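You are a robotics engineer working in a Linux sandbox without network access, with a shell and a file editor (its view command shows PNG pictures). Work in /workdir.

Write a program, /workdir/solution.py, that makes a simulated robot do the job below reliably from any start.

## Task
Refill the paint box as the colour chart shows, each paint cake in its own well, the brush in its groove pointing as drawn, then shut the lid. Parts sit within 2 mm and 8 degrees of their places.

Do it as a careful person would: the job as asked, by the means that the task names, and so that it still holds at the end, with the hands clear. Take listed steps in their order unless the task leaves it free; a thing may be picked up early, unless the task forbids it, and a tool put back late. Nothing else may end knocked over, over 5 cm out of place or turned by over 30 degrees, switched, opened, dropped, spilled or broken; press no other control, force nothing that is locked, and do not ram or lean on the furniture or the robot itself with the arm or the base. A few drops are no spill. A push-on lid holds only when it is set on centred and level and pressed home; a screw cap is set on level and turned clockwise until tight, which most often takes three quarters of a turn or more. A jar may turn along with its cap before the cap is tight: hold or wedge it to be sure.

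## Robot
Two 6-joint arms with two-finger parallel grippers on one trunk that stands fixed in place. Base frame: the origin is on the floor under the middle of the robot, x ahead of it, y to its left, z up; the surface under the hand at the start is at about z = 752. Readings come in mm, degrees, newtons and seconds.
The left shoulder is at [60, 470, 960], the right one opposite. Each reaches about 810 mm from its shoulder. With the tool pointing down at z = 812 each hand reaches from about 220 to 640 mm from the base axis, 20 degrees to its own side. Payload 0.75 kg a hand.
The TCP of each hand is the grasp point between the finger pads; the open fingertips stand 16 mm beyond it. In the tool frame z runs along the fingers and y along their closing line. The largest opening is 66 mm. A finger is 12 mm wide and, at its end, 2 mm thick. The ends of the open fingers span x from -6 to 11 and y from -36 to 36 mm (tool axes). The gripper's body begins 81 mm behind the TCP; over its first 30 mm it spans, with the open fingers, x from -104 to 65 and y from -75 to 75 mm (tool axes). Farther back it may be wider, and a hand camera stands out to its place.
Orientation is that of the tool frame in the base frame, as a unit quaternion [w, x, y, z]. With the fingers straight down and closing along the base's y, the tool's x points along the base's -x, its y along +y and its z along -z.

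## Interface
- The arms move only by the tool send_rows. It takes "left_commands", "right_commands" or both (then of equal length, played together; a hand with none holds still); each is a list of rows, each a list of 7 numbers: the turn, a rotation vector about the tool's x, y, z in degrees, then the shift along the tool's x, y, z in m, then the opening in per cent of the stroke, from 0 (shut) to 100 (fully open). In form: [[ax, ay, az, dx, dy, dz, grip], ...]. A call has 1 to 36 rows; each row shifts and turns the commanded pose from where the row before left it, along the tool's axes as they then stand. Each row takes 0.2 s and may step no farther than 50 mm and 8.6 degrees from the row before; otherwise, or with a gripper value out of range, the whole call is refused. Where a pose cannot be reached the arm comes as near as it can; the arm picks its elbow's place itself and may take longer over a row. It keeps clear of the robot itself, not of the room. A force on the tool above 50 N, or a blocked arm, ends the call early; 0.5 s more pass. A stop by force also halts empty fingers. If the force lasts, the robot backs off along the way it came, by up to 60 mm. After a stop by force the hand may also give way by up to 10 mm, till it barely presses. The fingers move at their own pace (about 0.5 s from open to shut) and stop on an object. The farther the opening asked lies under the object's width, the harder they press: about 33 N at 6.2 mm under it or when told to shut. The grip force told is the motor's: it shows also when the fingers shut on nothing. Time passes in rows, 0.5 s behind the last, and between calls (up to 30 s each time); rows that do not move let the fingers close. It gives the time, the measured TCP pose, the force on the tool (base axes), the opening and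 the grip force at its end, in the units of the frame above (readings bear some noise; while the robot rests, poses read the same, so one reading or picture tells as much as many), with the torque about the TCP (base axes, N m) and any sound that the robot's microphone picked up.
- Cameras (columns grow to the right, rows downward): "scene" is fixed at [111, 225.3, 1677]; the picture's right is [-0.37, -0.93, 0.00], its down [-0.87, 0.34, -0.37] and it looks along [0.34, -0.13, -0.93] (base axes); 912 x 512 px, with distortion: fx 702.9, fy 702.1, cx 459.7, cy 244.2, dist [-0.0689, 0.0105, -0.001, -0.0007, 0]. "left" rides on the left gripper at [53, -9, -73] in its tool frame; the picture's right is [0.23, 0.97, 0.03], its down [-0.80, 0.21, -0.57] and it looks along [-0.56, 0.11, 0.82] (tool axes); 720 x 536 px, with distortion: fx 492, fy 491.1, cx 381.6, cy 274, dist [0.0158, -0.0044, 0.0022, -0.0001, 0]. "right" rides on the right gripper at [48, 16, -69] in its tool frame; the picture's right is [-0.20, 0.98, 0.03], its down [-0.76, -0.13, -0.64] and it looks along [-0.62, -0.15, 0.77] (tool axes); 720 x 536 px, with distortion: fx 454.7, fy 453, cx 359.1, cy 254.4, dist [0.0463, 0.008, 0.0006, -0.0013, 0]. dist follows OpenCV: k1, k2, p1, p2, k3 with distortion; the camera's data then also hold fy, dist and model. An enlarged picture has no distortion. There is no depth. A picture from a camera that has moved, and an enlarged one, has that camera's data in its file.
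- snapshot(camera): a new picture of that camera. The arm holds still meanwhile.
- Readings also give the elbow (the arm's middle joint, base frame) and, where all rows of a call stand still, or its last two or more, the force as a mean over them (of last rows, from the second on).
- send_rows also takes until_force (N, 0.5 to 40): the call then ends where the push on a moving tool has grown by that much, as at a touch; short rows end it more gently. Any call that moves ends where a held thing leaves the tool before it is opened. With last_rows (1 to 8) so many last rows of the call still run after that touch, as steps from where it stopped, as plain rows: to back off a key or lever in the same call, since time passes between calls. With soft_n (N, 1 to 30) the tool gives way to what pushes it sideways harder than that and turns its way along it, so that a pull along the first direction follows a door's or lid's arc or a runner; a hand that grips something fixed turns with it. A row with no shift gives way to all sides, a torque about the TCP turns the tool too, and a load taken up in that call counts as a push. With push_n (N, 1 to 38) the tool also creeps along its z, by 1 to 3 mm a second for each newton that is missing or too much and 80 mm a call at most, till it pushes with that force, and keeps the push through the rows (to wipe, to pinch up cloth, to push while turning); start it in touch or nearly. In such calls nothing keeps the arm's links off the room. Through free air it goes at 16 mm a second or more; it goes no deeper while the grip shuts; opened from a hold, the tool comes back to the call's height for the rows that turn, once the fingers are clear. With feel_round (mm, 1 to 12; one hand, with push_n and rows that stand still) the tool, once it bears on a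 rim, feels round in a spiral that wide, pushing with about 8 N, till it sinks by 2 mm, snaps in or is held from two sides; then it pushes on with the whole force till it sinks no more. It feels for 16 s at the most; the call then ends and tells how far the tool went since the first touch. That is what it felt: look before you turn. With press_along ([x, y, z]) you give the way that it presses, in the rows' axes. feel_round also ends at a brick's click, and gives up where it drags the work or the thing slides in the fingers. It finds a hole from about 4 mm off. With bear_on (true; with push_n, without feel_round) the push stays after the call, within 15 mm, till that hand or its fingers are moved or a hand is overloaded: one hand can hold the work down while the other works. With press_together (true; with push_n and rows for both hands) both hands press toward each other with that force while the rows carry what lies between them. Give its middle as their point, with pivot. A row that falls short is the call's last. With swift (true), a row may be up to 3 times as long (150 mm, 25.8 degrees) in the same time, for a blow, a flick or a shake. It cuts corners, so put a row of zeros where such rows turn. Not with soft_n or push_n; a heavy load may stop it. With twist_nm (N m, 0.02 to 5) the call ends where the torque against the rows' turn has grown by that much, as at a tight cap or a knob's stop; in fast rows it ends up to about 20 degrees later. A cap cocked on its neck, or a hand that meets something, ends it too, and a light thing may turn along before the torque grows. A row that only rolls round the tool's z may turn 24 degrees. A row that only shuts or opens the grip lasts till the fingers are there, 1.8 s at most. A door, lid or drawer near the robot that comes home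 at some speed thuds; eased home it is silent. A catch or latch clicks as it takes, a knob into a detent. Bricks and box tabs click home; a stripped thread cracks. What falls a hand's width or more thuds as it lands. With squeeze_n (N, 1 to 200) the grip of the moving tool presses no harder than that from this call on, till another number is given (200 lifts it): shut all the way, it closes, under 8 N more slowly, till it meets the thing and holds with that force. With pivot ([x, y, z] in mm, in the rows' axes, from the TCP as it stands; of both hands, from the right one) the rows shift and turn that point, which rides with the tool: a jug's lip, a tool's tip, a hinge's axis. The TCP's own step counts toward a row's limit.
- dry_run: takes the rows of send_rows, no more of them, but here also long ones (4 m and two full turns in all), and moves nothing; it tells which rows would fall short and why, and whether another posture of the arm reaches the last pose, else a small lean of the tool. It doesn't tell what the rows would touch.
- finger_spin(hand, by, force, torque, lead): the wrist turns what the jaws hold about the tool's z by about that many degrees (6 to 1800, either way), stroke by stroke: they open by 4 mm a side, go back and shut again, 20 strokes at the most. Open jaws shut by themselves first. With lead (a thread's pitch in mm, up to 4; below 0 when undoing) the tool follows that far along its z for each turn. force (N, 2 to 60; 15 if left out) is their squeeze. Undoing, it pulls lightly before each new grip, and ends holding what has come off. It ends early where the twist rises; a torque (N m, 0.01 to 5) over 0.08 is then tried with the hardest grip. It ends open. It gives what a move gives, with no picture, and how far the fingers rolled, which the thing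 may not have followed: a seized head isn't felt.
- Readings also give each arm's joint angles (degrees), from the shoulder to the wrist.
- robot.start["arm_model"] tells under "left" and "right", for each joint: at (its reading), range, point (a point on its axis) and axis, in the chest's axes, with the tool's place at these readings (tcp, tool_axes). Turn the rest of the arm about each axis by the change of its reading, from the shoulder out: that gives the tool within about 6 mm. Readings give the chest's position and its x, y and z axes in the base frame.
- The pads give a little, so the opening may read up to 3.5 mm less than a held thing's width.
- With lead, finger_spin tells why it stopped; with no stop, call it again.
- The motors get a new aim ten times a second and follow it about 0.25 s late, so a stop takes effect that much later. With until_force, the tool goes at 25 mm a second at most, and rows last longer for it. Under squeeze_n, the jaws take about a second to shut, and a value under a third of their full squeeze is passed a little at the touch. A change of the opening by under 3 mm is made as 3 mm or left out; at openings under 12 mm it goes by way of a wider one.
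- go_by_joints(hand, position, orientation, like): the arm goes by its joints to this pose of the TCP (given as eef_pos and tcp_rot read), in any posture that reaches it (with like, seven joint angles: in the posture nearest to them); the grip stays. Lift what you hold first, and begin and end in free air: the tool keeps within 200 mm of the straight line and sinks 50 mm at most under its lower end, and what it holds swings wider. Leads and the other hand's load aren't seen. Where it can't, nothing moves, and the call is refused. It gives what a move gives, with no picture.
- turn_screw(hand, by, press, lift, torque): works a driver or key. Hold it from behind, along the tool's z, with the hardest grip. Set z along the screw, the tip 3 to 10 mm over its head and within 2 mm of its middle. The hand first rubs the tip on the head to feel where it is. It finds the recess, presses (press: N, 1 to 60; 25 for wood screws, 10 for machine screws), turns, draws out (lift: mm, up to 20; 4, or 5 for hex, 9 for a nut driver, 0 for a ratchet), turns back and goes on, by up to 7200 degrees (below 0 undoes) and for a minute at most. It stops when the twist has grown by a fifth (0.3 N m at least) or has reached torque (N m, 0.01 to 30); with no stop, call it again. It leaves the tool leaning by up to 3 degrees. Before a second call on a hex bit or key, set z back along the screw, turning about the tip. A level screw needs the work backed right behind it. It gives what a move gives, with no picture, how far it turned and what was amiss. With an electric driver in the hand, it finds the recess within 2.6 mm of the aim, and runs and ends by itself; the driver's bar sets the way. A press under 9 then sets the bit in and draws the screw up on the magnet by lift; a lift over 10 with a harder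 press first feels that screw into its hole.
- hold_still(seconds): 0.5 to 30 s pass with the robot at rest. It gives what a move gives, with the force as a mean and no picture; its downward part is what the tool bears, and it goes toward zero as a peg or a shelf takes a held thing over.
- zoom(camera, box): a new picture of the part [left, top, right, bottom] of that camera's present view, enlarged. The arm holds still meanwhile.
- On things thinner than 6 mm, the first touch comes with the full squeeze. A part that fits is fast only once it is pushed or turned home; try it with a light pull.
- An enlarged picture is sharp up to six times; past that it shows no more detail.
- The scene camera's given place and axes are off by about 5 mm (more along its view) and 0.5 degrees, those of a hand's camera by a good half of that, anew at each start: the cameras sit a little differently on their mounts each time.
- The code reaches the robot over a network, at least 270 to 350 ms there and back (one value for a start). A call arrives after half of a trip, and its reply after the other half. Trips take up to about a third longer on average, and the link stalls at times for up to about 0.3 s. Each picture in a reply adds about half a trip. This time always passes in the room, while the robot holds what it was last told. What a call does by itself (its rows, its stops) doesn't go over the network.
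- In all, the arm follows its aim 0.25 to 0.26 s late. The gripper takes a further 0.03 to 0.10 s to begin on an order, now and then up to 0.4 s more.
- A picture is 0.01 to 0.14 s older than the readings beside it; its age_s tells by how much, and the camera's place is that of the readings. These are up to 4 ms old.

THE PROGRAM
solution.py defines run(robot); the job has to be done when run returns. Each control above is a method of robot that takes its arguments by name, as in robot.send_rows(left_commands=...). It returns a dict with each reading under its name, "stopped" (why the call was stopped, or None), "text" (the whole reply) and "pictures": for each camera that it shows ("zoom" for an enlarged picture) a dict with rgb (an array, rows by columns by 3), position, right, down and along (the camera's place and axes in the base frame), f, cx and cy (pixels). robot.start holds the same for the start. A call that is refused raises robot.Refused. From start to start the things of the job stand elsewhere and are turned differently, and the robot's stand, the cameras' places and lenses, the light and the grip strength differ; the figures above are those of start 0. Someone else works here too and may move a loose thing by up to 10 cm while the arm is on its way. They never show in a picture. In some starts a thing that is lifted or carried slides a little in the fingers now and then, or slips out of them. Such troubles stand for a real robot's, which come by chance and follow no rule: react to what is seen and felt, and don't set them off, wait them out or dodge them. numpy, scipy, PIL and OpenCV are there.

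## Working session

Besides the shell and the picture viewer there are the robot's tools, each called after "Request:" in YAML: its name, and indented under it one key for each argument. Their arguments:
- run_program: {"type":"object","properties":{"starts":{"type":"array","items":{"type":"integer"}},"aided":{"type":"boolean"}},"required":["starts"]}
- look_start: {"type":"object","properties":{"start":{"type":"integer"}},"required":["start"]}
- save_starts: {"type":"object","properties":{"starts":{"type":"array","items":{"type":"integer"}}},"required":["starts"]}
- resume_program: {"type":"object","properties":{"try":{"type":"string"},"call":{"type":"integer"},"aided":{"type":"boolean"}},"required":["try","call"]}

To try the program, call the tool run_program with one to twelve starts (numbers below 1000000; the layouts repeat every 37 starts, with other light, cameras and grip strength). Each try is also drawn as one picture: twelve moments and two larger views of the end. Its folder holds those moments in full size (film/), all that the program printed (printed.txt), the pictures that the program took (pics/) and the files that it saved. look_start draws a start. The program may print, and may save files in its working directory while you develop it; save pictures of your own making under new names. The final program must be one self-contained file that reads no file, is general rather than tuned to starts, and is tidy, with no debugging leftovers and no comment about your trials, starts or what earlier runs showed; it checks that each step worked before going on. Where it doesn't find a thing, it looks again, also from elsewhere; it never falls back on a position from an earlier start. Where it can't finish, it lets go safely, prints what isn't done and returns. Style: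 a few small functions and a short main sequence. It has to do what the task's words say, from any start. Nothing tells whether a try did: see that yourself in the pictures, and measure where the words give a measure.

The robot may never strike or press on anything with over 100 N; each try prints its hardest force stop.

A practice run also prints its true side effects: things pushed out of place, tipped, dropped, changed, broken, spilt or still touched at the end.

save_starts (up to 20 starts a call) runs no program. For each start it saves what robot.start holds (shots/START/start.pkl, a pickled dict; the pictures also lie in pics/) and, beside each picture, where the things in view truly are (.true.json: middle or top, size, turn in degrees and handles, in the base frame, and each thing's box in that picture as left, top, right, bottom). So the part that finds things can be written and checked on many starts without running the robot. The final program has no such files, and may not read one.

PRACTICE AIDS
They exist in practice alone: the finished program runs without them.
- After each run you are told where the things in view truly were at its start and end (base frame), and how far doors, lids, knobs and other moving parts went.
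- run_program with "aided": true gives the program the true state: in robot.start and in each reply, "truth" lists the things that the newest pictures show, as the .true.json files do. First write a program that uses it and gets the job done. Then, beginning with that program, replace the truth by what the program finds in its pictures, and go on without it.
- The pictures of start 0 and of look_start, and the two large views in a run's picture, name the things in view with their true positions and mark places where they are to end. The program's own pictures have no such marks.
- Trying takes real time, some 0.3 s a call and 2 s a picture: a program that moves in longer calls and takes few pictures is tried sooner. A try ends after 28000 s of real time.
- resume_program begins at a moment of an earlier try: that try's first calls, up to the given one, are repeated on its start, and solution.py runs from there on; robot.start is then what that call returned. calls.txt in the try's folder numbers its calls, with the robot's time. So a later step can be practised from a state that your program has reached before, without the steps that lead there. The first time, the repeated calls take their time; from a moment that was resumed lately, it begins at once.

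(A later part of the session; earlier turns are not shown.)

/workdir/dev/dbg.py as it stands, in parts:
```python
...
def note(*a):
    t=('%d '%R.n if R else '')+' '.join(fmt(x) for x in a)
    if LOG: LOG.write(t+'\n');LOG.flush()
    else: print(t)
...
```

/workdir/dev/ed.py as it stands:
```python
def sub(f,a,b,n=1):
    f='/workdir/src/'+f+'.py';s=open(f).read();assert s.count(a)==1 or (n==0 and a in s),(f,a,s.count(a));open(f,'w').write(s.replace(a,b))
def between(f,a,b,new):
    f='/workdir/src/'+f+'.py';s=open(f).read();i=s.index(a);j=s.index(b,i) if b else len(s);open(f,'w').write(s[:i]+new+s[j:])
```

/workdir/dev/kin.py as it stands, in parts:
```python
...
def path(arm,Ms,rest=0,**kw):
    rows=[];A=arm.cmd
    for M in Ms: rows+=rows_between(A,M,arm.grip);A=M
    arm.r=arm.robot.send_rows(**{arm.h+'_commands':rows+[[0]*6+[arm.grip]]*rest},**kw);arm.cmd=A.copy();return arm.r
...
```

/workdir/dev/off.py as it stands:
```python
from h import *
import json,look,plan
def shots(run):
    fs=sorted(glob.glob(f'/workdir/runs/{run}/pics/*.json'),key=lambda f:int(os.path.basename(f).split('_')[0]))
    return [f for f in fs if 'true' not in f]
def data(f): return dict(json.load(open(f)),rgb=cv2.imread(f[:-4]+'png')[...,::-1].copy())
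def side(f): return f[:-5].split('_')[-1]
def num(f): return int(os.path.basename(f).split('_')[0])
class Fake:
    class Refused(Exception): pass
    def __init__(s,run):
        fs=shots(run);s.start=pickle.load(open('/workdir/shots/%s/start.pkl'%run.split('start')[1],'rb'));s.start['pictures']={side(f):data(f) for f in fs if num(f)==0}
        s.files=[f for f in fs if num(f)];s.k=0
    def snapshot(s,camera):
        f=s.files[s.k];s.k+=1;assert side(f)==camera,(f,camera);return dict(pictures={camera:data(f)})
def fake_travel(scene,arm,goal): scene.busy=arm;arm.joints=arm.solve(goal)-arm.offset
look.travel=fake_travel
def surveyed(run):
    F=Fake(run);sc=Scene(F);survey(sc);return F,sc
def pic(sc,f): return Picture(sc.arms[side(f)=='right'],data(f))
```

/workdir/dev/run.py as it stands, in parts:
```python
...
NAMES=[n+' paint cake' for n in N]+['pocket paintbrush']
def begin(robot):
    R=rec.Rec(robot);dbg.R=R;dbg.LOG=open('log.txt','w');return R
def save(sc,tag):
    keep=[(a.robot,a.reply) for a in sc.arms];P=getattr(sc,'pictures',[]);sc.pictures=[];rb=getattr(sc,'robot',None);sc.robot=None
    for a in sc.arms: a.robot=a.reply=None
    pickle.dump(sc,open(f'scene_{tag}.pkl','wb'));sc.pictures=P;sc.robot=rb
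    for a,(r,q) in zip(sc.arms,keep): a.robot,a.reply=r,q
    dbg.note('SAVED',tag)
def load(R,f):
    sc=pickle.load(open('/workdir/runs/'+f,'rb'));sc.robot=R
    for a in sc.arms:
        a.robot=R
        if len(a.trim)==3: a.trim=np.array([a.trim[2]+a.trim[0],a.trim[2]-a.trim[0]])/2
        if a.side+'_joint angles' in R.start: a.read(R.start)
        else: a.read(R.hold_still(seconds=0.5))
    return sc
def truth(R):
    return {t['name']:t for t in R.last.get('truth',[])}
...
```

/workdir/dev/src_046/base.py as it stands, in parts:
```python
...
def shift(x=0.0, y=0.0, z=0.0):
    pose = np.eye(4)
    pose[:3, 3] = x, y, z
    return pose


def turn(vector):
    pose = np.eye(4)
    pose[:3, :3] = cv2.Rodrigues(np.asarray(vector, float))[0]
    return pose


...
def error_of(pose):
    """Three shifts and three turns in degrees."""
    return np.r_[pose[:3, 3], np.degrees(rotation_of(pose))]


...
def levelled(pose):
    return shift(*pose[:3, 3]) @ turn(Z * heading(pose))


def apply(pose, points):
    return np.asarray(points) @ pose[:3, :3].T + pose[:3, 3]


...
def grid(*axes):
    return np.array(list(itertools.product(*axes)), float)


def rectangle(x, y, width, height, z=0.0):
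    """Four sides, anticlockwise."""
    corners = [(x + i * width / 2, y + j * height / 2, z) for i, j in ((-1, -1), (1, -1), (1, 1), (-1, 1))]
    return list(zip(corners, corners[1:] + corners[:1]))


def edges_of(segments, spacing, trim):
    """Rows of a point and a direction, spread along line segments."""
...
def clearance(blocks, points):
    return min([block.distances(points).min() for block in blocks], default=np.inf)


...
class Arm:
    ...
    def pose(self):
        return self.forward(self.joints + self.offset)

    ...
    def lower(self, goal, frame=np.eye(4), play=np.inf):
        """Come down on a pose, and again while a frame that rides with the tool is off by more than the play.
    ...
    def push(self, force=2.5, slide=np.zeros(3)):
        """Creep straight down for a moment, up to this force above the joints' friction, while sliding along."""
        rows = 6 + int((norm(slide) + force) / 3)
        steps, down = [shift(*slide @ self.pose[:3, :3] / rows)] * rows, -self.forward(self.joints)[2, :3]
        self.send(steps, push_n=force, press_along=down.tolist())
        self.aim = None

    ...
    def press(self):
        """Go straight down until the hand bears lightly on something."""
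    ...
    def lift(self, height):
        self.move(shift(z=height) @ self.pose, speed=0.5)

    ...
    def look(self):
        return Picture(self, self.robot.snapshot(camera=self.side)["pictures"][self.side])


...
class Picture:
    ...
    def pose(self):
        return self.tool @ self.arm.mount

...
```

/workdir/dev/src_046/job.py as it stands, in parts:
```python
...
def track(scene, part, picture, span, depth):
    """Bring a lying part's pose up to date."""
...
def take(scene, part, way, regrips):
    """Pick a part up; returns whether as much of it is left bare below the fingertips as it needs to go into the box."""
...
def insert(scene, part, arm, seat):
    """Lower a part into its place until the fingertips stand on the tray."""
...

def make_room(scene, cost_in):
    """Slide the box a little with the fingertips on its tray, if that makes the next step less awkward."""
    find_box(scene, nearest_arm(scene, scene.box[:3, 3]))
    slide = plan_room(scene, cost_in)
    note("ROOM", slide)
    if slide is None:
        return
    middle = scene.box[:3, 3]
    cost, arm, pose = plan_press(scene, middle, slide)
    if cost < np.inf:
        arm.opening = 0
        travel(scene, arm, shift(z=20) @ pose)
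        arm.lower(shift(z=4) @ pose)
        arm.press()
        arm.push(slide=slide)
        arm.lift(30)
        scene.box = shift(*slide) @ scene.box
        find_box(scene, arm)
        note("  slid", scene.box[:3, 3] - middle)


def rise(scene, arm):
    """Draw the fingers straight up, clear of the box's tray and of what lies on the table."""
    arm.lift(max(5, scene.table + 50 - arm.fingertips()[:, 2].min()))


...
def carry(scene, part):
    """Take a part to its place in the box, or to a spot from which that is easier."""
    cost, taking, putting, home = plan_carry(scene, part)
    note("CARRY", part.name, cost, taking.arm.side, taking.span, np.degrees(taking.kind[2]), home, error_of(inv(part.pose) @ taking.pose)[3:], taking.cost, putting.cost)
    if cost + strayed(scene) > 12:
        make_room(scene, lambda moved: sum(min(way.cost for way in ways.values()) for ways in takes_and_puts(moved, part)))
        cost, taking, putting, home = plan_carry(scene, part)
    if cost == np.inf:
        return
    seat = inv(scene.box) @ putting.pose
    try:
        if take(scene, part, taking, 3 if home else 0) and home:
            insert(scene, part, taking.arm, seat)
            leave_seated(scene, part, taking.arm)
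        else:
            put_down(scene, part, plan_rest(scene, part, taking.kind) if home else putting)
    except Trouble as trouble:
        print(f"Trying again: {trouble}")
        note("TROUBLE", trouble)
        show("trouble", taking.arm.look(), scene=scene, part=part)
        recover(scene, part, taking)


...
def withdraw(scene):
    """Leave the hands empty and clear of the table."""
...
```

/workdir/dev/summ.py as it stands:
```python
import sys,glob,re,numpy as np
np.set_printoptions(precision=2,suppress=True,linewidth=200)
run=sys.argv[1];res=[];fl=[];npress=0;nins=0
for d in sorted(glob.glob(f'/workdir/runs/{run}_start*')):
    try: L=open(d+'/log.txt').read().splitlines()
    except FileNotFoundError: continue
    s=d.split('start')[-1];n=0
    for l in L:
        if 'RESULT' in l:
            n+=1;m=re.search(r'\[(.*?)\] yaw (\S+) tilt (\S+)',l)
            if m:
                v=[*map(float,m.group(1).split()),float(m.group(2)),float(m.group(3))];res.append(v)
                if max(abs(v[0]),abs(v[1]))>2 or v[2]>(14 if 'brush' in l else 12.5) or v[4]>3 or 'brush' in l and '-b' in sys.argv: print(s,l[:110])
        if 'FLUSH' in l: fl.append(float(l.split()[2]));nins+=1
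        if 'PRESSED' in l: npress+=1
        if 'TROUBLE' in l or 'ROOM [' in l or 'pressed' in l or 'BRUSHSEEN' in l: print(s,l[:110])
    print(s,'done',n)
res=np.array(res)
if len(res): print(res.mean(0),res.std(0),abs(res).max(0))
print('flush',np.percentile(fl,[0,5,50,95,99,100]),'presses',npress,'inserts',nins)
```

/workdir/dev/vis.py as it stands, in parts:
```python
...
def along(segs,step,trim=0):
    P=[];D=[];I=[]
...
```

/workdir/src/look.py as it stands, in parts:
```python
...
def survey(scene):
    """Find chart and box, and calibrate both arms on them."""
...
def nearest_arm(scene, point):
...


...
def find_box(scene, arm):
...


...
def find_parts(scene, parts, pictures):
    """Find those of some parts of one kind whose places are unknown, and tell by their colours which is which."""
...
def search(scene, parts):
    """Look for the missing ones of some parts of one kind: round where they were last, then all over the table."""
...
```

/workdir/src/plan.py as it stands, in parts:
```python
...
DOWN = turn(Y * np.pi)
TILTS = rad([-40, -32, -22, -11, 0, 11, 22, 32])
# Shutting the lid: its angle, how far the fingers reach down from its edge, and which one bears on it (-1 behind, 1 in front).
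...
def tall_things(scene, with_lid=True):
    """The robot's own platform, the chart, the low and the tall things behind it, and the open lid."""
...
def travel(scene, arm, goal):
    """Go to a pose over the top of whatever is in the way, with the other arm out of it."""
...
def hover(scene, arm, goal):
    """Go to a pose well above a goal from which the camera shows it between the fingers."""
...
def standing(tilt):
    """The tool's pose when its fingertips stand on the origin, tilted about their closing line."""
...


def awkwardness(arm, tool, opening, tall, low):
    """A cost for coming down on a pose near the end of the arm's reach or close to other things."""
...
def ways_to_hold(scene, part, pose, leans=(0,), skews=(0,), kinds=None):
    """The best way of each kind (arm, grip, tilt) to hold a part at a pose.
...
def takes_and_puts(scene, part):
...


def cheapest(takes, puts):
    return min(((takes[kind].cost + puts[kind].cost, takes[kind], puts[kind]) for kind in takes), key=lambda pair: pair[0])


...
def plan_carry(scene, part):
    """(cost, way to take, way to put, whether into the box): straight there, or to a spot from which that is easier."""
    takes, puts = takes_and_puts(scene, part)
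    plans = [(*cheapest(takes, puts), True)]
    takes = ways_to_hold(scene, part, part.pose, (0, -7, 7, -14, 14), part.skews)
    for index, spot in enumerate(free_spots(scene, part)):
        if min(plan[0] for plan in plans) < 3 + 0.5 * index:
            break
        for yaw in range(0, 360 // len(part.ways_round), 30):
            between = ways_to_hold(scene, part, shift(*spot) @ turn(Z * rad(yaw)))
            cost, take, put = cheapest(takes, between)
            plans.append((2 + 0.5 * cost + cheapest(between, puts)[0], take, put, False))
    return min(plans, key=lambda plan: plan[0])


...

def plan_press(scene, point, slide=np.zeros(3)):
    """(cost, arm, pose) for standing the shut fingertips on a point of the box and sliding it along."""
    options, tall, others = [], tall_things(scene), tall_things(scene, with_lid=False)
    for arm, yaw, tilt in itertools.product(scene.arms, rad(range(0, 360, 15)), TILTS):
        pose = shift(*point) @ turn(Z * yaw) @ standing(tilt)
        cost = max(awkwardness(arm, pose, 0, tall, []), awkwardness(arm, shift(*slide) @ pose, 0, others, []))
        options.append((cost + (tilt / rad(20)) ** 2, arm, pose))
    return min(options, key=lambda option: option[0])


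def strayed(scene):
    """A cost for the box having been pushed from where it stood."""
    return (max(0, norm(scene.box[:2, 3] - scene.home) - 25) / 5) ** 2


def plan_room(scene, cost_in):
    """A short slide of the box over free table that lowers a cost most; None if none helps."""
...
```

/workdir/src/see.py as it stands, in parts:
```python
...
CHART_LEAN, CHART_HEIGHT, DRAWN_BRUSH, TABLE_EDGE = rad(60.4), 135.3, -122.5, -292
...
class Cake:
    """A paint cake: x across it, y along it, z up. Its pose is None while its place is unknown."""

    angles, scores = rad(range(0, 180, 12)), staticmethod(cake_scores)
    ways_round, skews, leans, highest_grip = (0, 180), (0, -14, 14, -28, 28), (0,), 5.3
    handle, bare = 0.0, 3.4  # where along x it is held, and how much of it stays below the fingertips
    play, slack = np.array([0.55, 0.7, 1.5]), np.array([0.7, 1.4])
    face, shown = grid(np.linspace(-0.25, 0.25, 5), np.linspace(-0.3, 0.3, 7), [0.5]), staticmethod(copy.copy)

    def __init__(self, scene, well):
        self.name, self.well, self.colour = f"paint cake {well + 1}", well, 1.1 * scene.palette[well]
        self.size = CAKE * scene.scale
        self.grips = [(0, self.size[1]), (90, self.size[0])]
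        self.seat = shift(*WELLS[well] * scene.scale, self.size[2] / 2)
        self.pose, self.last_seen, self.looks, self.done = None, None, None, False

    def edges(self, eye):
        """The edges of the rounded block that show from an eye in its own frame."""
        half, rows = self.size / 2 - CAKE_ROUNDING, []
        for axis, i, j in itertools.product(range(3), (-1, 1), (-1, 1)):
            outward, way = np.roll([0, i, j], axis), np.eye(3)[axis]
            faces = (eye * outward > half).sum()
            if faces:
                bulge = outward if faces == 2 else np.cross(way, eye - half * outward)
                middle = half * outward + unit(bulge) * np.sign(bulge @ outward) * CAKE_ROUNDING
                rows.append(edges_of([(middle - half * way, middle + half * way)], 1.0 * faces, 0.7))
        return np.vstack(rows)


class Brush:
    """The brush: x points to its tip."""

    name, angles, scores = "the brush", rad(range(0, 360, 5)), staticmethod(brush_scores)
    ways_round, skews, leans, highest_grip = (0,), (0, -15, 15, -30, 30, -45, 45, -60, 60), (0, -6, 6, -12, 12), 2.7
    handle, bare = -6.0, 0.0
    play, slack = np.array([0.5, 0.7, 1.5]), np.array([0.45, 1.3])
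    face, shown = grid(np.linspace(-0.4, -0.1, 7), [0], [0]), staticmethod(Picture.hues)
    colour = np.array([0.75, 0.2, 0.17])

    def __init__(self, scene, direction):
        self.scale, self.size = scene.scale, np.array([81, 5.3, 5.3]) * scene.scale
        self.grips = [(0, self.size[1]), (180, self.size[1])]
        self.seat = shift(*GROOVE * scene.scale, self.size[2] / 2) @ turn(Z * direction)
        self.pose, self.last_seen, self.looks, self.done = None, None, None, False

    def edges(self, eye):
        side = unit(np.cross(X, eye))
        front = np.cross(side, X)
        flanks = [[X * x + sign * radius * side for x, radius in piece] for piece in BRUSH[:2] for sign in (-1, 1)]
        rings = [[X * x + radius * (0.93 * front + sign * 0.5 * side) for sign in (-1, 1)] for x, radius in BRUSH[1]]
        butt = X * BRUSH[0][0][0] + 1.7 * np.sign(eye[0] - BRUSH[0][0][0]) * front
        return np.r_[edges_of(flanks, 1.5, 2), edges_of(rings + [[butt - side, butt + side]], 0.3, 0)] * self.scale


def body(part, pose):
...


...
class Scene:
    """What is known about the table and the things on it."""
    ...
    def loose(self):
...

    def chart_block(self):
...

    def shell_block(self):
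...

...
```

View /workdir/v.png

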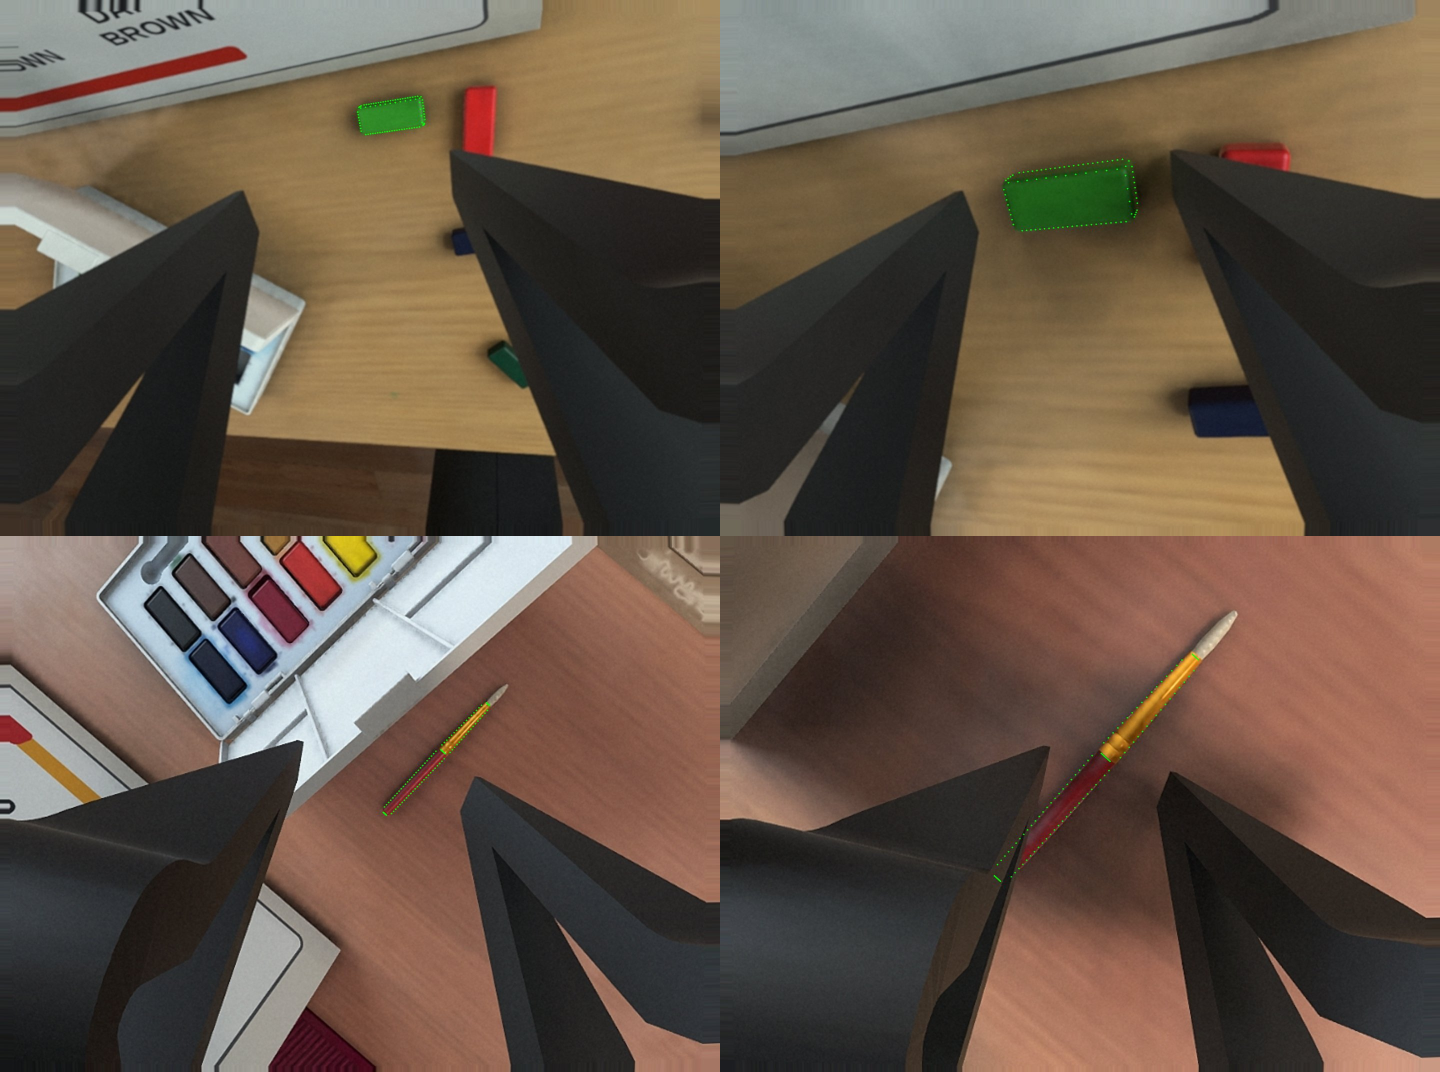

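```bash
cd /workdir && cat > /tmp/m.py <<'E'
import sys;sys.path.insert(0,'/workdir/dev')
from h import *
for m in (job,see,base): m.note=lambda *a:None
def best(sc,p,pose): return min(ways_to_hold(sc,p,pose,(0,-7,7,-14,14),p.skews).values(),key=lambda w:w.cost)
if sys.argv[1]=='a':
    sc=pickle.load(open('/workdir/runs/048_start382/scene_150.pkl','rb'));p=sc.parts[6]
    w=best(sc,p,p.pose);print(w.cost,w.span,np.degrees(w.kind[2]),error_of(inv(p.pose)@w.pose)[3:],apply(inv(levelled(sc.chart)),p.pose[:3,3]))
    for q in sc.parts: q.done=q is not p
    w=best(sc,p,p.pose);print(w.cost,w.span,np.degrees(w.kind[2]),error_of(inv(p.pose)@w.pose)[3:])
    G=shift(z=sc.table+3.6-sc.chart[2,3])@levelled(sc.chart)
    for y in (-85,-95,-105,-120,-140):
        print(y,' | '.join(' '.join('%2.0f'%min(99,best(sc,p,G@shift(x,y)@turn(Z*rad(a))).cost) for a in (0,45,90,135))+' p%2.0f'%min(99,plan_press(sc,apply(G,(x,y,3.6)))[0]) for x in (100,150,200,250,300)),flush=True)
else:
    sc=pickle.load(open('/workdir/runs/048_start401/scene_833.pkl','rb'));p=sc.parts[12];b=sc.box
    for d in (0,20,30,40,50,60):
        sc.box=shift(y=-d)@b;w=best(sc,p,p.pose);print(d,w.cost,np.degrees(w.kind[2]),error_of(inv(p.pose)@w.pose)[3:])
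    sc.box=b;print(plan_room(sc,lambda moved: sum(min(way.cost for way in ways.values()) for ways in takes_and_puts(moved, p))))
E
(python /tmp/m.py a > /tmp/a.txt & python /tmp/m.py b > /tmp/b.txt; wait); cat /tmp/a.txt /tmp/b.txt; cat dev/events.py
```

```text
inf 26.091356514619974 -40.0 [0.00 0.00 0.00] [ 152.06  -93.75 -135.97]
inf 26.091356514619974 -40.0 [0.00 0.00 0.00]
-85 99 99 99 99 p99 | 99 99 99 99 p 8 |  9 15  9 99 p 7 |  0  1  0  1 p 0 |  0  0  0  0 p 0
-95 99 99 99 99 p10 |  6  7 99 10 p 1 |  0  7  0  7 p 0 |  0  0  0  0 p 0 |  0  0  0  0 p 0
-105 99 99 99 99 p99 |  5  1  2  2 p 1 |  1  1  1  1 p 0 |  0  0  0  0 p 0 |  0  0  0  0 p 0
-120 99 99 99 99 p99 |  0  1  0  1 p 0 |  0  0  0  0 p 0 |  0  0  0  0 p 0 |  0  0  0  0 p 0
-140 99 99 99 99 p99 |  0  1  0  1 p 0 |  0  0  0  0 p 0 |  0  0  0  0 p 0 |  0  0  0  0 p 0
0 inf -40.0 [ 0.00 -0.00  0.00]
20 11.469410430839003 32.0 [ 0.00 -0.00 45.00]
30 9.604833835941195 -22.0 [ 6.84  1.83 29.96]
40 6.050920072905036 -32.0 [-0.00 -0.00 30.00]
50 5.129614512471655 22.0 [-0.00 -0.00 30.00]
60 3.7458154919213635 22.0 [  6.96  -0.92 -14.98]
[ -0.00 -20.00   0.00]
import sys,glob;sys.path[:0]=['/workdir/dev']
import rec,numpy as np
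from numpy.linalg import norm
def events(d):
    last={};out=[]
    for i,(n,k,r) in enumerate(rec.records(d)):
        if isinstance(r,str): continue
        if 'left_eef_pos' in r: mv=r
        if r.get('stopped') and 'as was asked' not in r['stopped']: out.append(f"{i} STOP {r['stopped'][:150]}")
        if r.get('heard') and r['heard']!='click': out.append(f"{i} heard {r['heard']}")
        for t in r.get('truth',[]):
            c=np.array(t['centre']);dist=min(norm(c-mv[s+'_eef_pos']) for s in('left','right'))
            o=last.get(t['name']);last[t['name']]=(i,c,dist)
            if o and 'lid' not in t['name'] and norm(o[1]-c)>15 and dist>22 and o[2]>22: out.append(f"{o[0]}->{i} {t['name']} {o[1].astype(int)} {c.astype(int)} tilt {t.get('tilt')} hand dist old {min(norm(o[1]-mv[s+'_eef_pos']) for s in('left','right')):.0f}")
    return out
if __name__=='__main__':
  for d in sys.argv[1:]:
    try:
        for e in events(d): print(d[5:],e)
    except FileNotFoundError: pass
```

```bash
cd /workdir && cat > /tmp/e.py <<'E'
import sys;sys.path.insert(0,'/workdir/dev')
from ed import *
between('plan','def plan_press(','def strayed(','''def plan_press(scene, point, slide=np.zeros(3), lid_stays=False):
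    """(cost, arm, pose) for standing the shut fingertips on a point and sliding it along."""
    options, before, after = [], tall_things(scene), tall_things(scene, with_lid=lid_stays)
    for arm, yaw, tilt in itertools.product(scene.arms, rad(range(0, 360, 15)), TILTS):
        pose = shift(*point) @ turn(Z * yaw) @ standing(tilt)
        cost = max(awkwardness(arm, pose, 0, before, []), awkwardness(arm, shift(*slide) @ pose, 0, after, []))
        options.append((cost + (tilt / rad(20)) ** 2, arm, pose))
    return min(options, key=lambda option: option[0])


def plan_drag(scene, part):
    """(cost, arm, pose, slide) for dragging a part over free table to where it is easier to take."""
    best, top = (np.inf, None, None, None), apply(part.pose, Z * part.size[2] / 2)
    blocks = [scene.shell_block(), scene.chart_block()] + [body(other, other.pose) for other in scene.loose() if other is not part]
    rim = apply(part.pose, edges_of(rectangle(0, 0, *part.size[:2]), 4, 0)[:, :3])
    for length, angle in grid((25, 45, 65), rad(part.drags)):
        slide = length * (part.pose @ turn(Z * angle))[:3, 0]
        on_table = apply(inv(levelled(scene.chart)), rim + slide)[:, 1].min() > TABLE_EDGE + 10
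        if on_table and clearance(blocks, rim + np.linspace(slide / 4, slide, 12)[:, None]) > 2:
            cost = length / 40 + min(way.cost for way in ways_to_hold(scene, part, shift(*slide) @ part.pose).values())
            if cost < best[0]:
                effort, arm, pose = plan_press(scene, top, slide, lid_stays=True)
                best = min(best, (cost + effort, arm, pose, slide), key=lambda option: option[0])
    return best


''')
sub('see','''    handle, bare = 0.0, 3.4  #''','''    drags = (45, 90, 135, -45, -90, -135)  # dragged straight across, it would roll over
    handle, bare = 0.0, 3.4  #''')
sub('see','''    handle, bare = -6.0, 0.0''','''    drags, handle, bare = (0, 180), -6.0, 0.0''')
between('job','def make_room(','def rise(','''def drag(scene, arm, pose, slide):
    """Stand the shut fingertips on something and slide it along the table."""
    arm.opening = 0
    travel(scene, arm, shift(z=20) @ pose)
    arm.lower(shift(z=4) @ pose, play=np.array([1.5, 1.5, 3]))
    arm.press()
    arm.push(slide=slide)
    arm.lift(30)


def make_room(scene, cost_in):
    """Slide the box a little by its tray, if that makes the next step less awkward."""
    find_box(scene, nearest_arm(scene, scene.box[:3, 3]))
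    slide = plan_room(scene, cost_in)
    note("ROOM", slide)
    if slide is None:
        return
    cost, arm, pose = plan_press(scene, scene.box[:3, 3], slide)
    if cost < np.inf:
        drag(scene, arm, pose, slide)
        scene.box = shift(*slide) @ scene.box
        find_box(scene, arm)


def drag_clear(scene, part, limit):
    """Drag a part out of a tight spot, if that costs less than a limit; returns whether it has to be looked for anew."""
    cost, arm, pose, slide = plan_drag(scene, part)
    note("DRAG", cost, limit, slide)
    if cost >= limit:
        return False
    touch, arm.opening = inv(part.pose) @ pose, 30
    with contextlib.suppress(Trouble):
        hover(scene, arm, pose)
        track(scene, part, arm.look(), 9, 1)
        drag(scene, arm, part.pose @ touch, slide)
    part.pose, part.last_seen, arm.opening = None, part.pose[:3, 3] + slide, OPEN
    return True


''')
sub('job','''    if cost == np.inf:
        return
    seat =''','''    if (cost > 12 and drag_clear(scene, part, taking.cost - 8)) or cost == np.inf:
        return
    seat =''')
E
grep -q plan_drag src/plan.py || python /tmp/e.py; grep -n "drag" src/*.py | cut -c1-120; cat dev/drv_groove.py
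```

```text
src/job.py:180:def drag(scene, arm, pose, slide):
src/job.py:199:        drag(scene, arm, pose, slide)
src/job.py:204:def drag_clear(scene, part, limit):
src/job.py:206:    cost, arm, pose, slide = plan_drag(scene, part)
src/job.py:214:        drag(scene, arm, part.pose @ touch, slide)
src/job.py:255:    if (cost > 12 and drag_clear(scene, part, taking.cost - 8)) or cost == np.inf:
src/plan.py:8:# A finger that bears always draws out towards the edge; rubbing the other way, it would drag the light bo
src/plan.py:226:def plan_drag(scene, part):
src/plan.py:227:    """(cost, arm, pose, slide) for dragging a part over free table to where it is easier to take."""
src/plan.py:231:    for length, angle in grid((25, 45, 65), rad(part.drags)):
src/see.py:167:    drags = (45, 90, 135, -45, -90, -135)  # dragged straight across, it would roll over
src/see.py:197:    drags, handle, bare = (0, 180), -6.0, 0.0
import sys;sys.path[:0]=['/workdir/src','/workdir/dev']
from run import *
def run(robot):
    R=begin(robot);sc=Scene(R);survey(sc);b=sc.parts[-1];find_parts(sc,[b],sc.pictures);find_parts(sc,sc.parts[:-1],sc.pictures);save(sc,'found')
    off={0:-6,8:-3.5,11:3.5,20:6}[start_no()];b.seat[0,3]=off*sc.scale
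    fill(sc,[b]);b.seat[0,3]=0;arm=sc.busy
    def st(t):
        arm.opening=66;earlier=[];out=[]
        for k in range(2):
            pose=viewpoint(sc,arm,apply(sc.box,(0,-20,0)),170,earlier,slant=25);travel(sc,arm,pose);earlier.append(pose);p=arm.look();follow_box(sc,p)
            q,m,_=fit_part(b,p,sc.box@shift(z=-b.size[2]/2-1.5)@b.seat,9,.7);out.append(dbg.fmt((inv(sc.box)@q)[:3,3]/sc.scale))
        cv2.imwrite(f'g_{R.n:04d}.png',np.uint8(np.nan_to_num(p.flat(sc.box@shift(0,-37*sc.scale,-.5),np.array((130,24))*sc.scale,.15*sc.scale)))[...,::-1])
        print(t,*out,seated(R,sc,12)[:40])
    st(off)
    for way in (-np.sign(off),np.sign(off)):
        slide=sc.box[:3,0]*way*16;_,arm,pose=plan_press(sc,apply(sc.box,(12,-37.5*sc.scale,1.5)),slide);arm.opening=0
        travel(sc,arm,shift(z=20)@pose);arm.lower(shift(z=4)@pose,play=np.array([1,1,2]));arm.press();arm.press(slide=slide);arm.lift(30);st(way)
```

```bash
cd /workdir && cat > /tmp/e.py <<'E'
import sys;sys.path.insert(0,'/workdir/dev')
from ed import *
between('plan','def plan_drag(','def strayed(','''def plan_drag(scene, part):
    """(arm, pose, slide) for dragging a part over free table to where it is much easier to take; None if no drag helps."""
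    limit, best = least_cost(ways_to_hold(scene, part, part.pose, LEANS, part.skews)) - 8, None
    blocks = [scene.shell_block(), scene.chart_block()] + [body(other, other.pose) for other in scene.loose() if other is not part]
    rim = apply(part.pose, edges_of(rectangle(0, 0, *part.size[:2]), 4, 0)[:, :3])
    for length, angle in grid((25, 45, 65), rad(part.drags)):
        slide = length * (part.pose @ turn(Z * angle))[:3, 0]
        on_table = apply(inv(levelled(scene.chart)), rim + slide)[:, 1].min() > TABLE_EDGE + 10
        if on_table and clearance(blocks, rim + np.linspace(slide / 4, slide, 12)[:, None]) > 2:
            cost = length / 40 + least_cost(ways_to_hold(scene, part, shift(*slide) @ part.pose))
            if cost < limit:
                effort, arm, pose = plan_press(scene, apply(part.pose, Z * part.size[2] / 2), slide, lid_stays=True)
                if cost + effort < limit:
                    limit, best = cost + effort, (arm, pose, slide)
    return best


''')
sub('plan','''def cheapest(''','''def least_cost(ways):
    return min(way.cost for way in ways.values())


def cheapest(''')
sub('plan','(0, -7, 7, -14, 14), part.skews','LEANS, part.skews')
sub('plan','''TILTS = rad([-40, -32, -22, -11, 0, 11, 22, 32])''','''TILTS, LEANS = rad([-40, -32, -22, -11, 0, 11, 22, 32]), (0, -7, 7, -14, 14)''')
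between('job','def drag_clear(','def rise(','''def drag_clear(scene, part, arm, pose, slide):
    """Drag a part out of a tight spot; it then has to be looked for anew."""
    touch, arm.opening = inv(part.pose) @ pose, 30
    with contextlib.suppress(Trouble):
        hover(scene, arm, pose)
        track(scene, part, arm.look(), 9, 1)
        note("DRAG", part.pose[:3, 3], slide)
        drag(scene, arm, part.pose @ touch, slide)
    part.pose, part.last_seen, arm.opening = None, part.pose[:3, 3] + slide, OPEN


''')
sub('job','''    if (cost > 12 and drag_clear(scene, part, taking.cost - 8)) or cost == np.inf:
        return
''','''    if cost > 12 and (plan := plan_drag(scene, part)):
        return drag_clear(scene, part, *plan)
    if cost == np.inf:
        return
''')
sub('job','''lambda moved: sum(min(way.cost for way in ways.values()) for ways in takes_and_puts(moved, part)))''','''lambda moved: sum(map(least_cost, takes_and_puts(moved, part))))''')
E
grep -q least_cost src/plan.py || python /tmp/e.py; cp dev/drv_full.py solution.py; cat > /tmp/m.py <<'E'
import sys;sys.path.insert(0,'/workdir/dev')
from h import *
sc=pickle.load(open('/workdir/runs/048_start382/scene_150.pkl','rb'));p=sc.parts[6];t=time.time()
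r=plan_drag(sc,p);print(r[0].side,r[1][:3,2],r[2],time.time()-t)
E
python /tmp/m.py
```

```text
right [ 0.26  0.26 -0.93] [-14.05  20.68  -0.00] 0.478773832321167
```

Request:
run_program:
  starts: [382,401]
  aided: true

```text
start 382: the program ran to its end; ended at 1682 s after 814 calls; force stops 0; side effects: none; picture: runs/049_start382/film.png
truly, at the start (base frame, mm): watercolour paint box middle [483.0, 65.0, 758.0], turned 43.0 degrees; light green paint cake middle [546.0, -97.0, 753.0], turned 169.0 degrees; white paint cake middle [374.0, -227.0, 753.0], turned -145.0 degrees; dark green paint cake middle [410.0, -114.0, 753.0], turned -62.0 degrees; yellow paint cake middle [434.0, -147.0, 753.0], turned 89.0 degrees; ochre paint cake middle [496.0, -73.0, 753.0], turned 121.0 degrees; scarlet paint cake middle [531.0, -129.0, 753.0], turned 73.0 degrees; light brown paint cake middle [425.0, -24.0, 753.0], turned -21.0 degrees; crimson paint cake middle [475.0, -263.0, 753.0], turned 85.0 degrees; dark brown paint cake middle [511.0, -280.0, 753.0], turned -4.0 degrees; bright blue paint cake middle [376.0, -174.0, 753.0], turned -158.0 degrees; black paint cake middle [511.0, -220.0, 753.0], turned 48.0 degrees; dark blue paint cake middle [482.0, -118.0, 753.0], turned 175.0 degrees; pocket paintbrush middle [461.0, 221.0, 752.0], turned 60.0 degrees; rinsing bowl middle [571.0, -514.0, 781.0], turned -63.0 degrees; sponge middle [636.0, -379.0, 767.0]
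truly, at the end (base frame, mm): watercolour paint box middle [496.0, 68.0, 758.0], turned 46.0 degrees; rinsing bowl middle [571.0, -514.0, 781.0], turned -63.0 degrees; sponge middle [636.0, -379.0, 767.0]
truly, parts that move: paint box lid turns from 0 (shut) to 122 (open) degrees: 122 at the start, -0 to 122 on the way, -0 at the end

start 401: the program ran to its end; ended at 1722 s after 852 calls; force stops 0; side effects: none; picture: runs/049_start401/film.png
truly, at the start (base frame, mm): watercolour paint box middle [458.0, 267.0, 767.0], turned 173.0 degrees; light green paint cake middle [412.0, -82.0, 762.0], turned -70.0 degrees; white paint cake middle [570.0, -109.0, 762.0], turned 179.0 degrees; dark green paint cake middle [478.0, -144.0, 762.0], turned -92.0 degrees; yellow paint cake middle [484.0, 104.0, 762.0], turned 4.0 degrees; ochre paint cake middle [490.0, -41.0, 762.0], turned 47.0 degrees; scarlet paint cake middle [407.0, 66.0, 762.0], turned 147.0 degrees; light brown paint cake middle [537.0, 49.0, 762.0], turned 98.0 degrees; crimson paint cake middle [424.0, -131.0, 762.0], turned -113.0 degrees; dark brown paint cake middle [448.0, 31.0, 762.0], turned -8.0 degrees; bright blue paint cake middle [491.0, -90.0, 762.0], turned 77.0 degrees; black paint cake middle [534.0, -95.0, 762.0], turned -151.0 degrees; dark blue paint cake middle [564.0, -45.0, 762.0], turned 123.0 degrees; pocket paintbrush middle [471.0, 375.0, 760.0], turned 179.0 degrees; paint box lid middle [468.0, 341.0, 814.0], turned to 122.0 degrees (shut 0.0, open 122.0); colour chart middle [672.0, 198.0, 893.0], turned -89.0 degrees
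truly, at the end (base frame, mm): watercolour paint box middle [457.0, 252.0, 767.0], turned 171.0 degrees; paint box lid middle [457.0, 250.0, 780.0], turned to -0.0 degrees (shut 0.0, open 122.0)
truly, parts that move: paint box lid turns from 0 (shut) to 122 (open) degrees: 122 at the start, -0 to 122 on the way, -0 at the end
```

```bash
cd /workdir && python dev/summ.py 049; grep -h "cake 7\|DRAG" runs/049_start382/log.txt | cut -c1-130; grep -A8 DRAG runs/049_start382/log.txt | cut -c1-100;  grep -h "brush" runs/049_start401/log.txt | cut -c1-130; python dev/verify.py 046_start378 046_start379 046_start381 046_start394 046_start399 046_start401 2>&1 | tail
```

```text
382 164 ROOM [0.00 40.00 0.00]
382 789 BRUSHSEEN [-0.87 -37.66 -1.82] [-0.82 -38.00 -1.88]
382 805   pressed 8 0 [2.53 -1.19 3.10]
382 806   pressed 14 0 [2.23 -0.89 2.98]
382 807   pressed 20 0 [2.23 -0.69 2.36]
382 808   pressed 26 0 [2.12 -0.50 1.95]
382 809   pressed 32 1 [1.62 -0.40 -0.07]
382 done 13
401 769 ROOM [-14.14 -14.14 0.00]
401 831 BRUSHSEEN [-0.37 -37.54 -1.29] [-0.48 -37.74 -1.06]
401 847   pressed 8 1 [0.60 -0.37 -0.85]
401 done 13
[-0.18  0.52 11.23  0.19  0.  ] [0.56 0.62 0.8  0.88 0.  ] [ 1.71  1.34 14.    2.    0.  ]
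flush [-0.71 -0.54 -0.2   0.13  0.35  0.41] presses 30 inserts 24
58 found paint cake 7 [544.48 -97.79 754.30] 0.12
162 CARRY paint cake 7 inf left 26.09 -40.00 True [-0.00 0.00 -0.00] inf inf
195 CARRY paint cake 7 0.00 left 11.16 0.00 True [0.00 0.00 180.00] 0.00 0.00
229 RESULT paint cake 7 [0.23 0.96 11.00] yaw 1 tilt 0 box [484.0, 85.0, 758.0] 45
46 brush drawn 0 101
48 found the brush [463.39 381.95 759.38] 0.16
767 CARRY the brush inf left 5.43 -40.00 True [0.00 -0.00 -0.00] inf inf
797 CARRY the brush 0.00 left 5.43 0.00 True [0.00 0.00 0.00] 0.00 0.00
826 RESULT the brush [0.99 0.81 14.00] yaw 1 tilt 0 box [457.0, 252.0, 767.0] 171
046_start378 815 box match 0.91 brush dx -1.8 dy -0.9 yaw 1.5 cakes max dx 2.3 dy 1.7 yaw 1.1
046_start379 934 box match 0.78 brush dx 0.1 dy -0.0 yaw -0.2 cakes max dx 2.0 dy 2.6 yaw 8.1
046_start381 708 box match 0.87 brush dx -0.6 dy 0.4 yaw -0.4 cakes max dx 1.2 dy 1.7 yaw 4.5
046_start394 952 box match 0.88 brush dx -1.0 dy 0.2 yaw -0.3 cakes max dx 2.2 dy 1.6 yaw 0.4
046_start399 706 box match 0.65 brush dx -0.3 dy -0.2 yaw -0.7 cakes max dx 2.0 dy 1.7 yaw 8.3
046_start401 970 box match 0.96 brush dx -0.5 dy -0.6 yaw -0.5 cakes max dx 1.8 dy 1.8 yaw 4.7
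```

View /workdir/v.png

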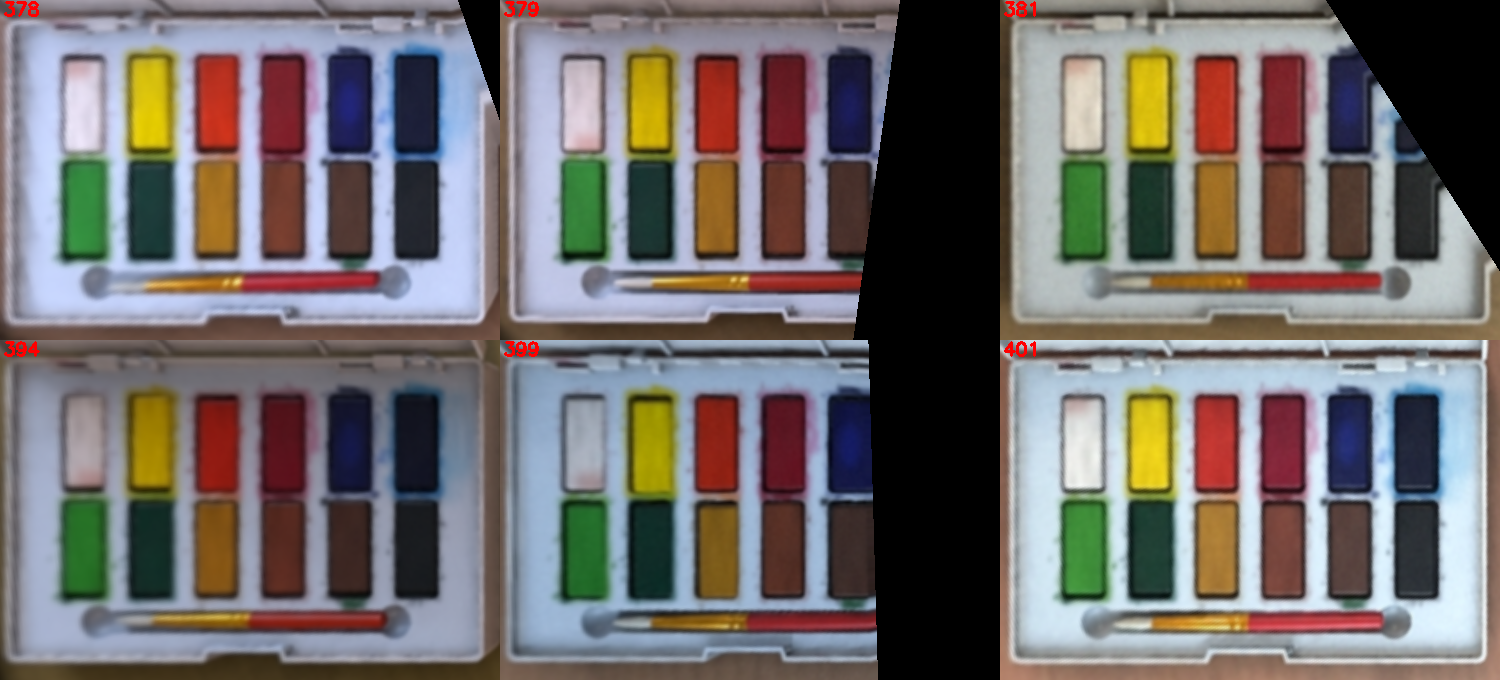

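```bash
cd /workdir && cat > dev/drv_drag.py <<'E'
import sys;sys.path[:0]=['/workdir/src','/workdir/dev']
from run import *
import plan
def run(robot):
    R=begin(robot);sc=Scene(R);survey(sc);find_parts(sc,sc.parts[-1:],sc.pictures);find_parts(sc,sc.parts[:-1],sc.pictures);save(sc,'found')
    orig=plan.least_cost
    for i in (6,2,10,0,12):
        p=sc.parts[i];first=[True]
        def lc(w):
            if first[0]: first[0]=False;return np.inf
            return orig(w)
        plan.least_cost=lc;pl=plan_drag(sc,p);plan.least_cost=orig
        if not pl: print(i,'no plan');continue
        before=p.pose.copy();drag_clear(sc,p,*pl)
        search(sc,sc.parts[:-1] if i<12 else sc.parts[-1:])
        t=truth(R).get(NAMES[i],{})
        print(i,pl[0].side,'wanted',(inv(before)[:3,:3]@pl[2]).round(),'got',None if p.pose is None else error_of(inv(before)@p.pose)[[0,1,5]].round(),'tilt',t.get('tilt'))
    withdraw(sc)
E
cp dev/drv_drag.py solution.py
```

```text
(no output)
```

Request:
run_program:
  starts: [382,401]
  aided: true

```text
start 382: the program ran to its end; ended at 322 s after 128 calls; force stops 0; side effects: none; picture: runs/050_start382/film.png
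truly, at the start (base frame, mm): watercolour paint box middle [483.0, 65.0, 758.0], turned 43.0 degrees; light green paint cake middle [546.0, -97.0, 753.0], turned 169.0 degrees; white paint cake middle [374.0, -227.0, 753.0], turned -145.0 degrees; dark green paint cake middle [410.0, -114.0, 753.0], turned -62.0 degrees; yellow paint cake middle [434.0, -147.0, 753.0], turned 89.0 degrees; ochre paint cake middle [496.0, -73.0, 753.0], turned 121.0 degrees; scarlet paint cake middle [531.0, -129.0, 753.0], turned 73.0 degrees; light brown paint cake middle [425.0, -24.0, 753.0], turned -21.0 degrees; crimson paint cake middle [475.0, -263.0, 753.0], turned 85.0 degrees; dark brown paint cake middle [511.0, -280.0, 753.0], turned -4.0 degrees; bright blue paint cake middle [376.0, -174.0, 753.0], turned -158.0 degrees; black paint cake middle [511.0, -220.0, 753.0], turned 48.0 degrees; dark blue paint cake middle [482.0, -118.0, 753.0], turned 175.0 degrees; pocket paintbrush middle [461.0, 221.0, 752.0], turned 60.0 degrees; rinsing bowl middle [571.0, -514.0, 781.0], turned -63.0 degrees; sponge middle [636.0, -379.0, 767.0]
truly, at the end (base frame, mm): watercolour paint box middle [483.0, 65.0, 758.0], turned 43.0 degrees; light green paint cake middle [553.0, -67.0, 753.0], turned 170.0 degrees; white paint cake middle [371.0, -224.0, 753.0], turned -146.0 degrees; dark green paint cake middle [410.0, -114.0, 753.0], turned -62.0 degrees; yellow paint cake middle [434.0, -147.0, 753.0], turned 89.0 degrees; ochre paint cake middle [496.0, -73.0, 753.0], turned 121.0 degrees; scarlet paint cake middle [519.0, -139.0, 753.0], turned 73.0 degrees; light brown paint cake middle [425.0, -24.0, 753.0], turned -21.0 degrees; crimson paint cake middle [475.0,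 -263.0, 753.0], turned 85.0 degrees; dark brown paint cake middle [528.0, -267.0, 753.0], turned -4.0 degrees; bright blue paint cake middle [376.0, -174.0, 753.0], turned -158.0 degrees; black paint cake middle [511.0, -220.0, 753.0], turned 48.0 degrees; dark blue paint cake middle [482.0, -118.0, 753.0], turned 175.0 degrees; pocket paintbrush middle [469.0, 235.0, 752.0], turned 60.0 degrees; rinsing bowl middle [571.0, -514.0, 781.0], turned -63.0 degrees; sponge middle [636.0, -379.0, 767.0]
truly, parts that move: paint box lid turns from 0 (shut) to 122 (open) degrees: 122 at the start, 122 to 122 on the way, 122 at the end
6 right wanted [-18.00  18.00   0.00] got [ 2.00 30.00  0.00] tilt 0
2 right wanted [ 18.00 -18.00   0.00] got [ 13.00  -9.00 180.00] tilt 0
10 right wanted [18.00 18.00 -0.00] got [16.00 13.00  1.00] tilt 0
0 right wanted [-0.00 25.00 -0.00] got [-1.00  4.00 -1.00] tilt 0
12 left wanted [25.00 -0.00 -0.00] got [17.00 -1.00 -0.00] tilt 0

start 401: the program ran to its end; ended at 352 s after 134 calls; force stops 0; side effects: none; picture: runs/050_start401/film.png
truly, at the start (base frame, mm): watercolour paint box middle [458.0, 267.0, 767.0], turned 173.0 degrees; light green paint cake middle [412.0, -82.0, 762.0], turned -70.0 degrees; white paint cake middle [570.0, -109.0, 762.0], turned 179.0 degrees; dark green paint cake middle [478.0, -144.0, 762.0], turned -92.0 degrees; yellow paint cake middle [484.0, 104.0, 762.0], turned 4.0 degrees; ochre paint cake middle [490.0, -41.0, 762.0], turned 47.0 degrees; scarlet paint cake middle [407.0, 66.0, 762.0], turned 147.0 degrees; light brown paint cake middle [537.0, 49.0, 762.0], turned 98.0 degrees; crimson paint cake middle [424.0, -131.0, 762.0], turned -113.0 degrees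; dark brown paint cake middle [448.0, 31.0, 762.0], turned -8.0 degrees; bright blue paint cake middle [491.0, -90.0, 762.0], turned 77.0 degrees; black paint cake middle [534.0, -95.0, 762.0], turned -151.0 degrees; dark blue paint cake middle [564.0, -45.0, 762.0], turned 123.0 degrees; pocket paintbrush middle [471.0, 375.0, 760.0], turned 179.0 degrees; paint box lid middle [468.0, 341.0, 814.0], turned to 122.0 degrees (shut 0.0, open 122.0); colour chart middle [672.0, 198.0, 893.0], turned -89.0 degrees
truly, at the end (base frame, mm): watercolour paint box middle [458.0, 267.0, 767.0], turned 173.0 degrees; light green paint cake middle [428.0, -88.0, 762.0], turned -70.0 degrees; white paint cake middle [570.0, -111.0, 762.0], turned -180.0 degrees; dark green paint cake middle [478.0, -144.0, 762.0], turned -92.0 degrees; yellow paint cake middle [484.0, 104.0, 762.0], turned 4.0 degrees; ochre paint cake middle [490.0, -41.0, 762.0], turned 47.0 degrees; scarlet paint cake middle [424.0, 72.0, 762.0], turned 147.0 degrees; light brown paint cake middle [537.0, 49.0, 762.0], turned 98.0 degrees; crimson paint cake middle [424.0, -131.0, 762.0], turned -113.0 degrees; dark brown paint cake middle [445.0, 45.0, 762.0], turned -9.0 degrees; bright blue paint cake middle [491.0, -90.0, 762.0], turned 77.0 degrees; black paint cake middle [534.0, -95.0, 762.0], turned -151.0 degrees; dark blue paint cake middle [564.0, -45.0, 762.0], turned 123.0 degrees; pocket paintbrush middle [471.0, 375.0, 760.0], turned 179.0 degrees; paint box lid middle [468.0, 341.0, 814.0], turned to 122.0 degrees (shut 0.0, open 122.0)
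truly, parts that move: paint box lid turns from 0 (shut) to 122 (open) degrees: 122 at the start, 122 to 122 on the way, 122 at the end
6 right wanted [18.00 18.00  0.00] got [10.00 12.00  0.00] tilt 0
2 left wanted [18.00 18.00  0.00] got [10.00 15.00 -0.00] tilt 0
10 left wanted [ 0.00 25.00 -0.00] got [-5.00 13.00 -2.00] tilt 0
0 right wanted [  0.00 -25.00  -0.00] got [ 1.00 -1.00  1.00] tilt 0
12 no plan
```

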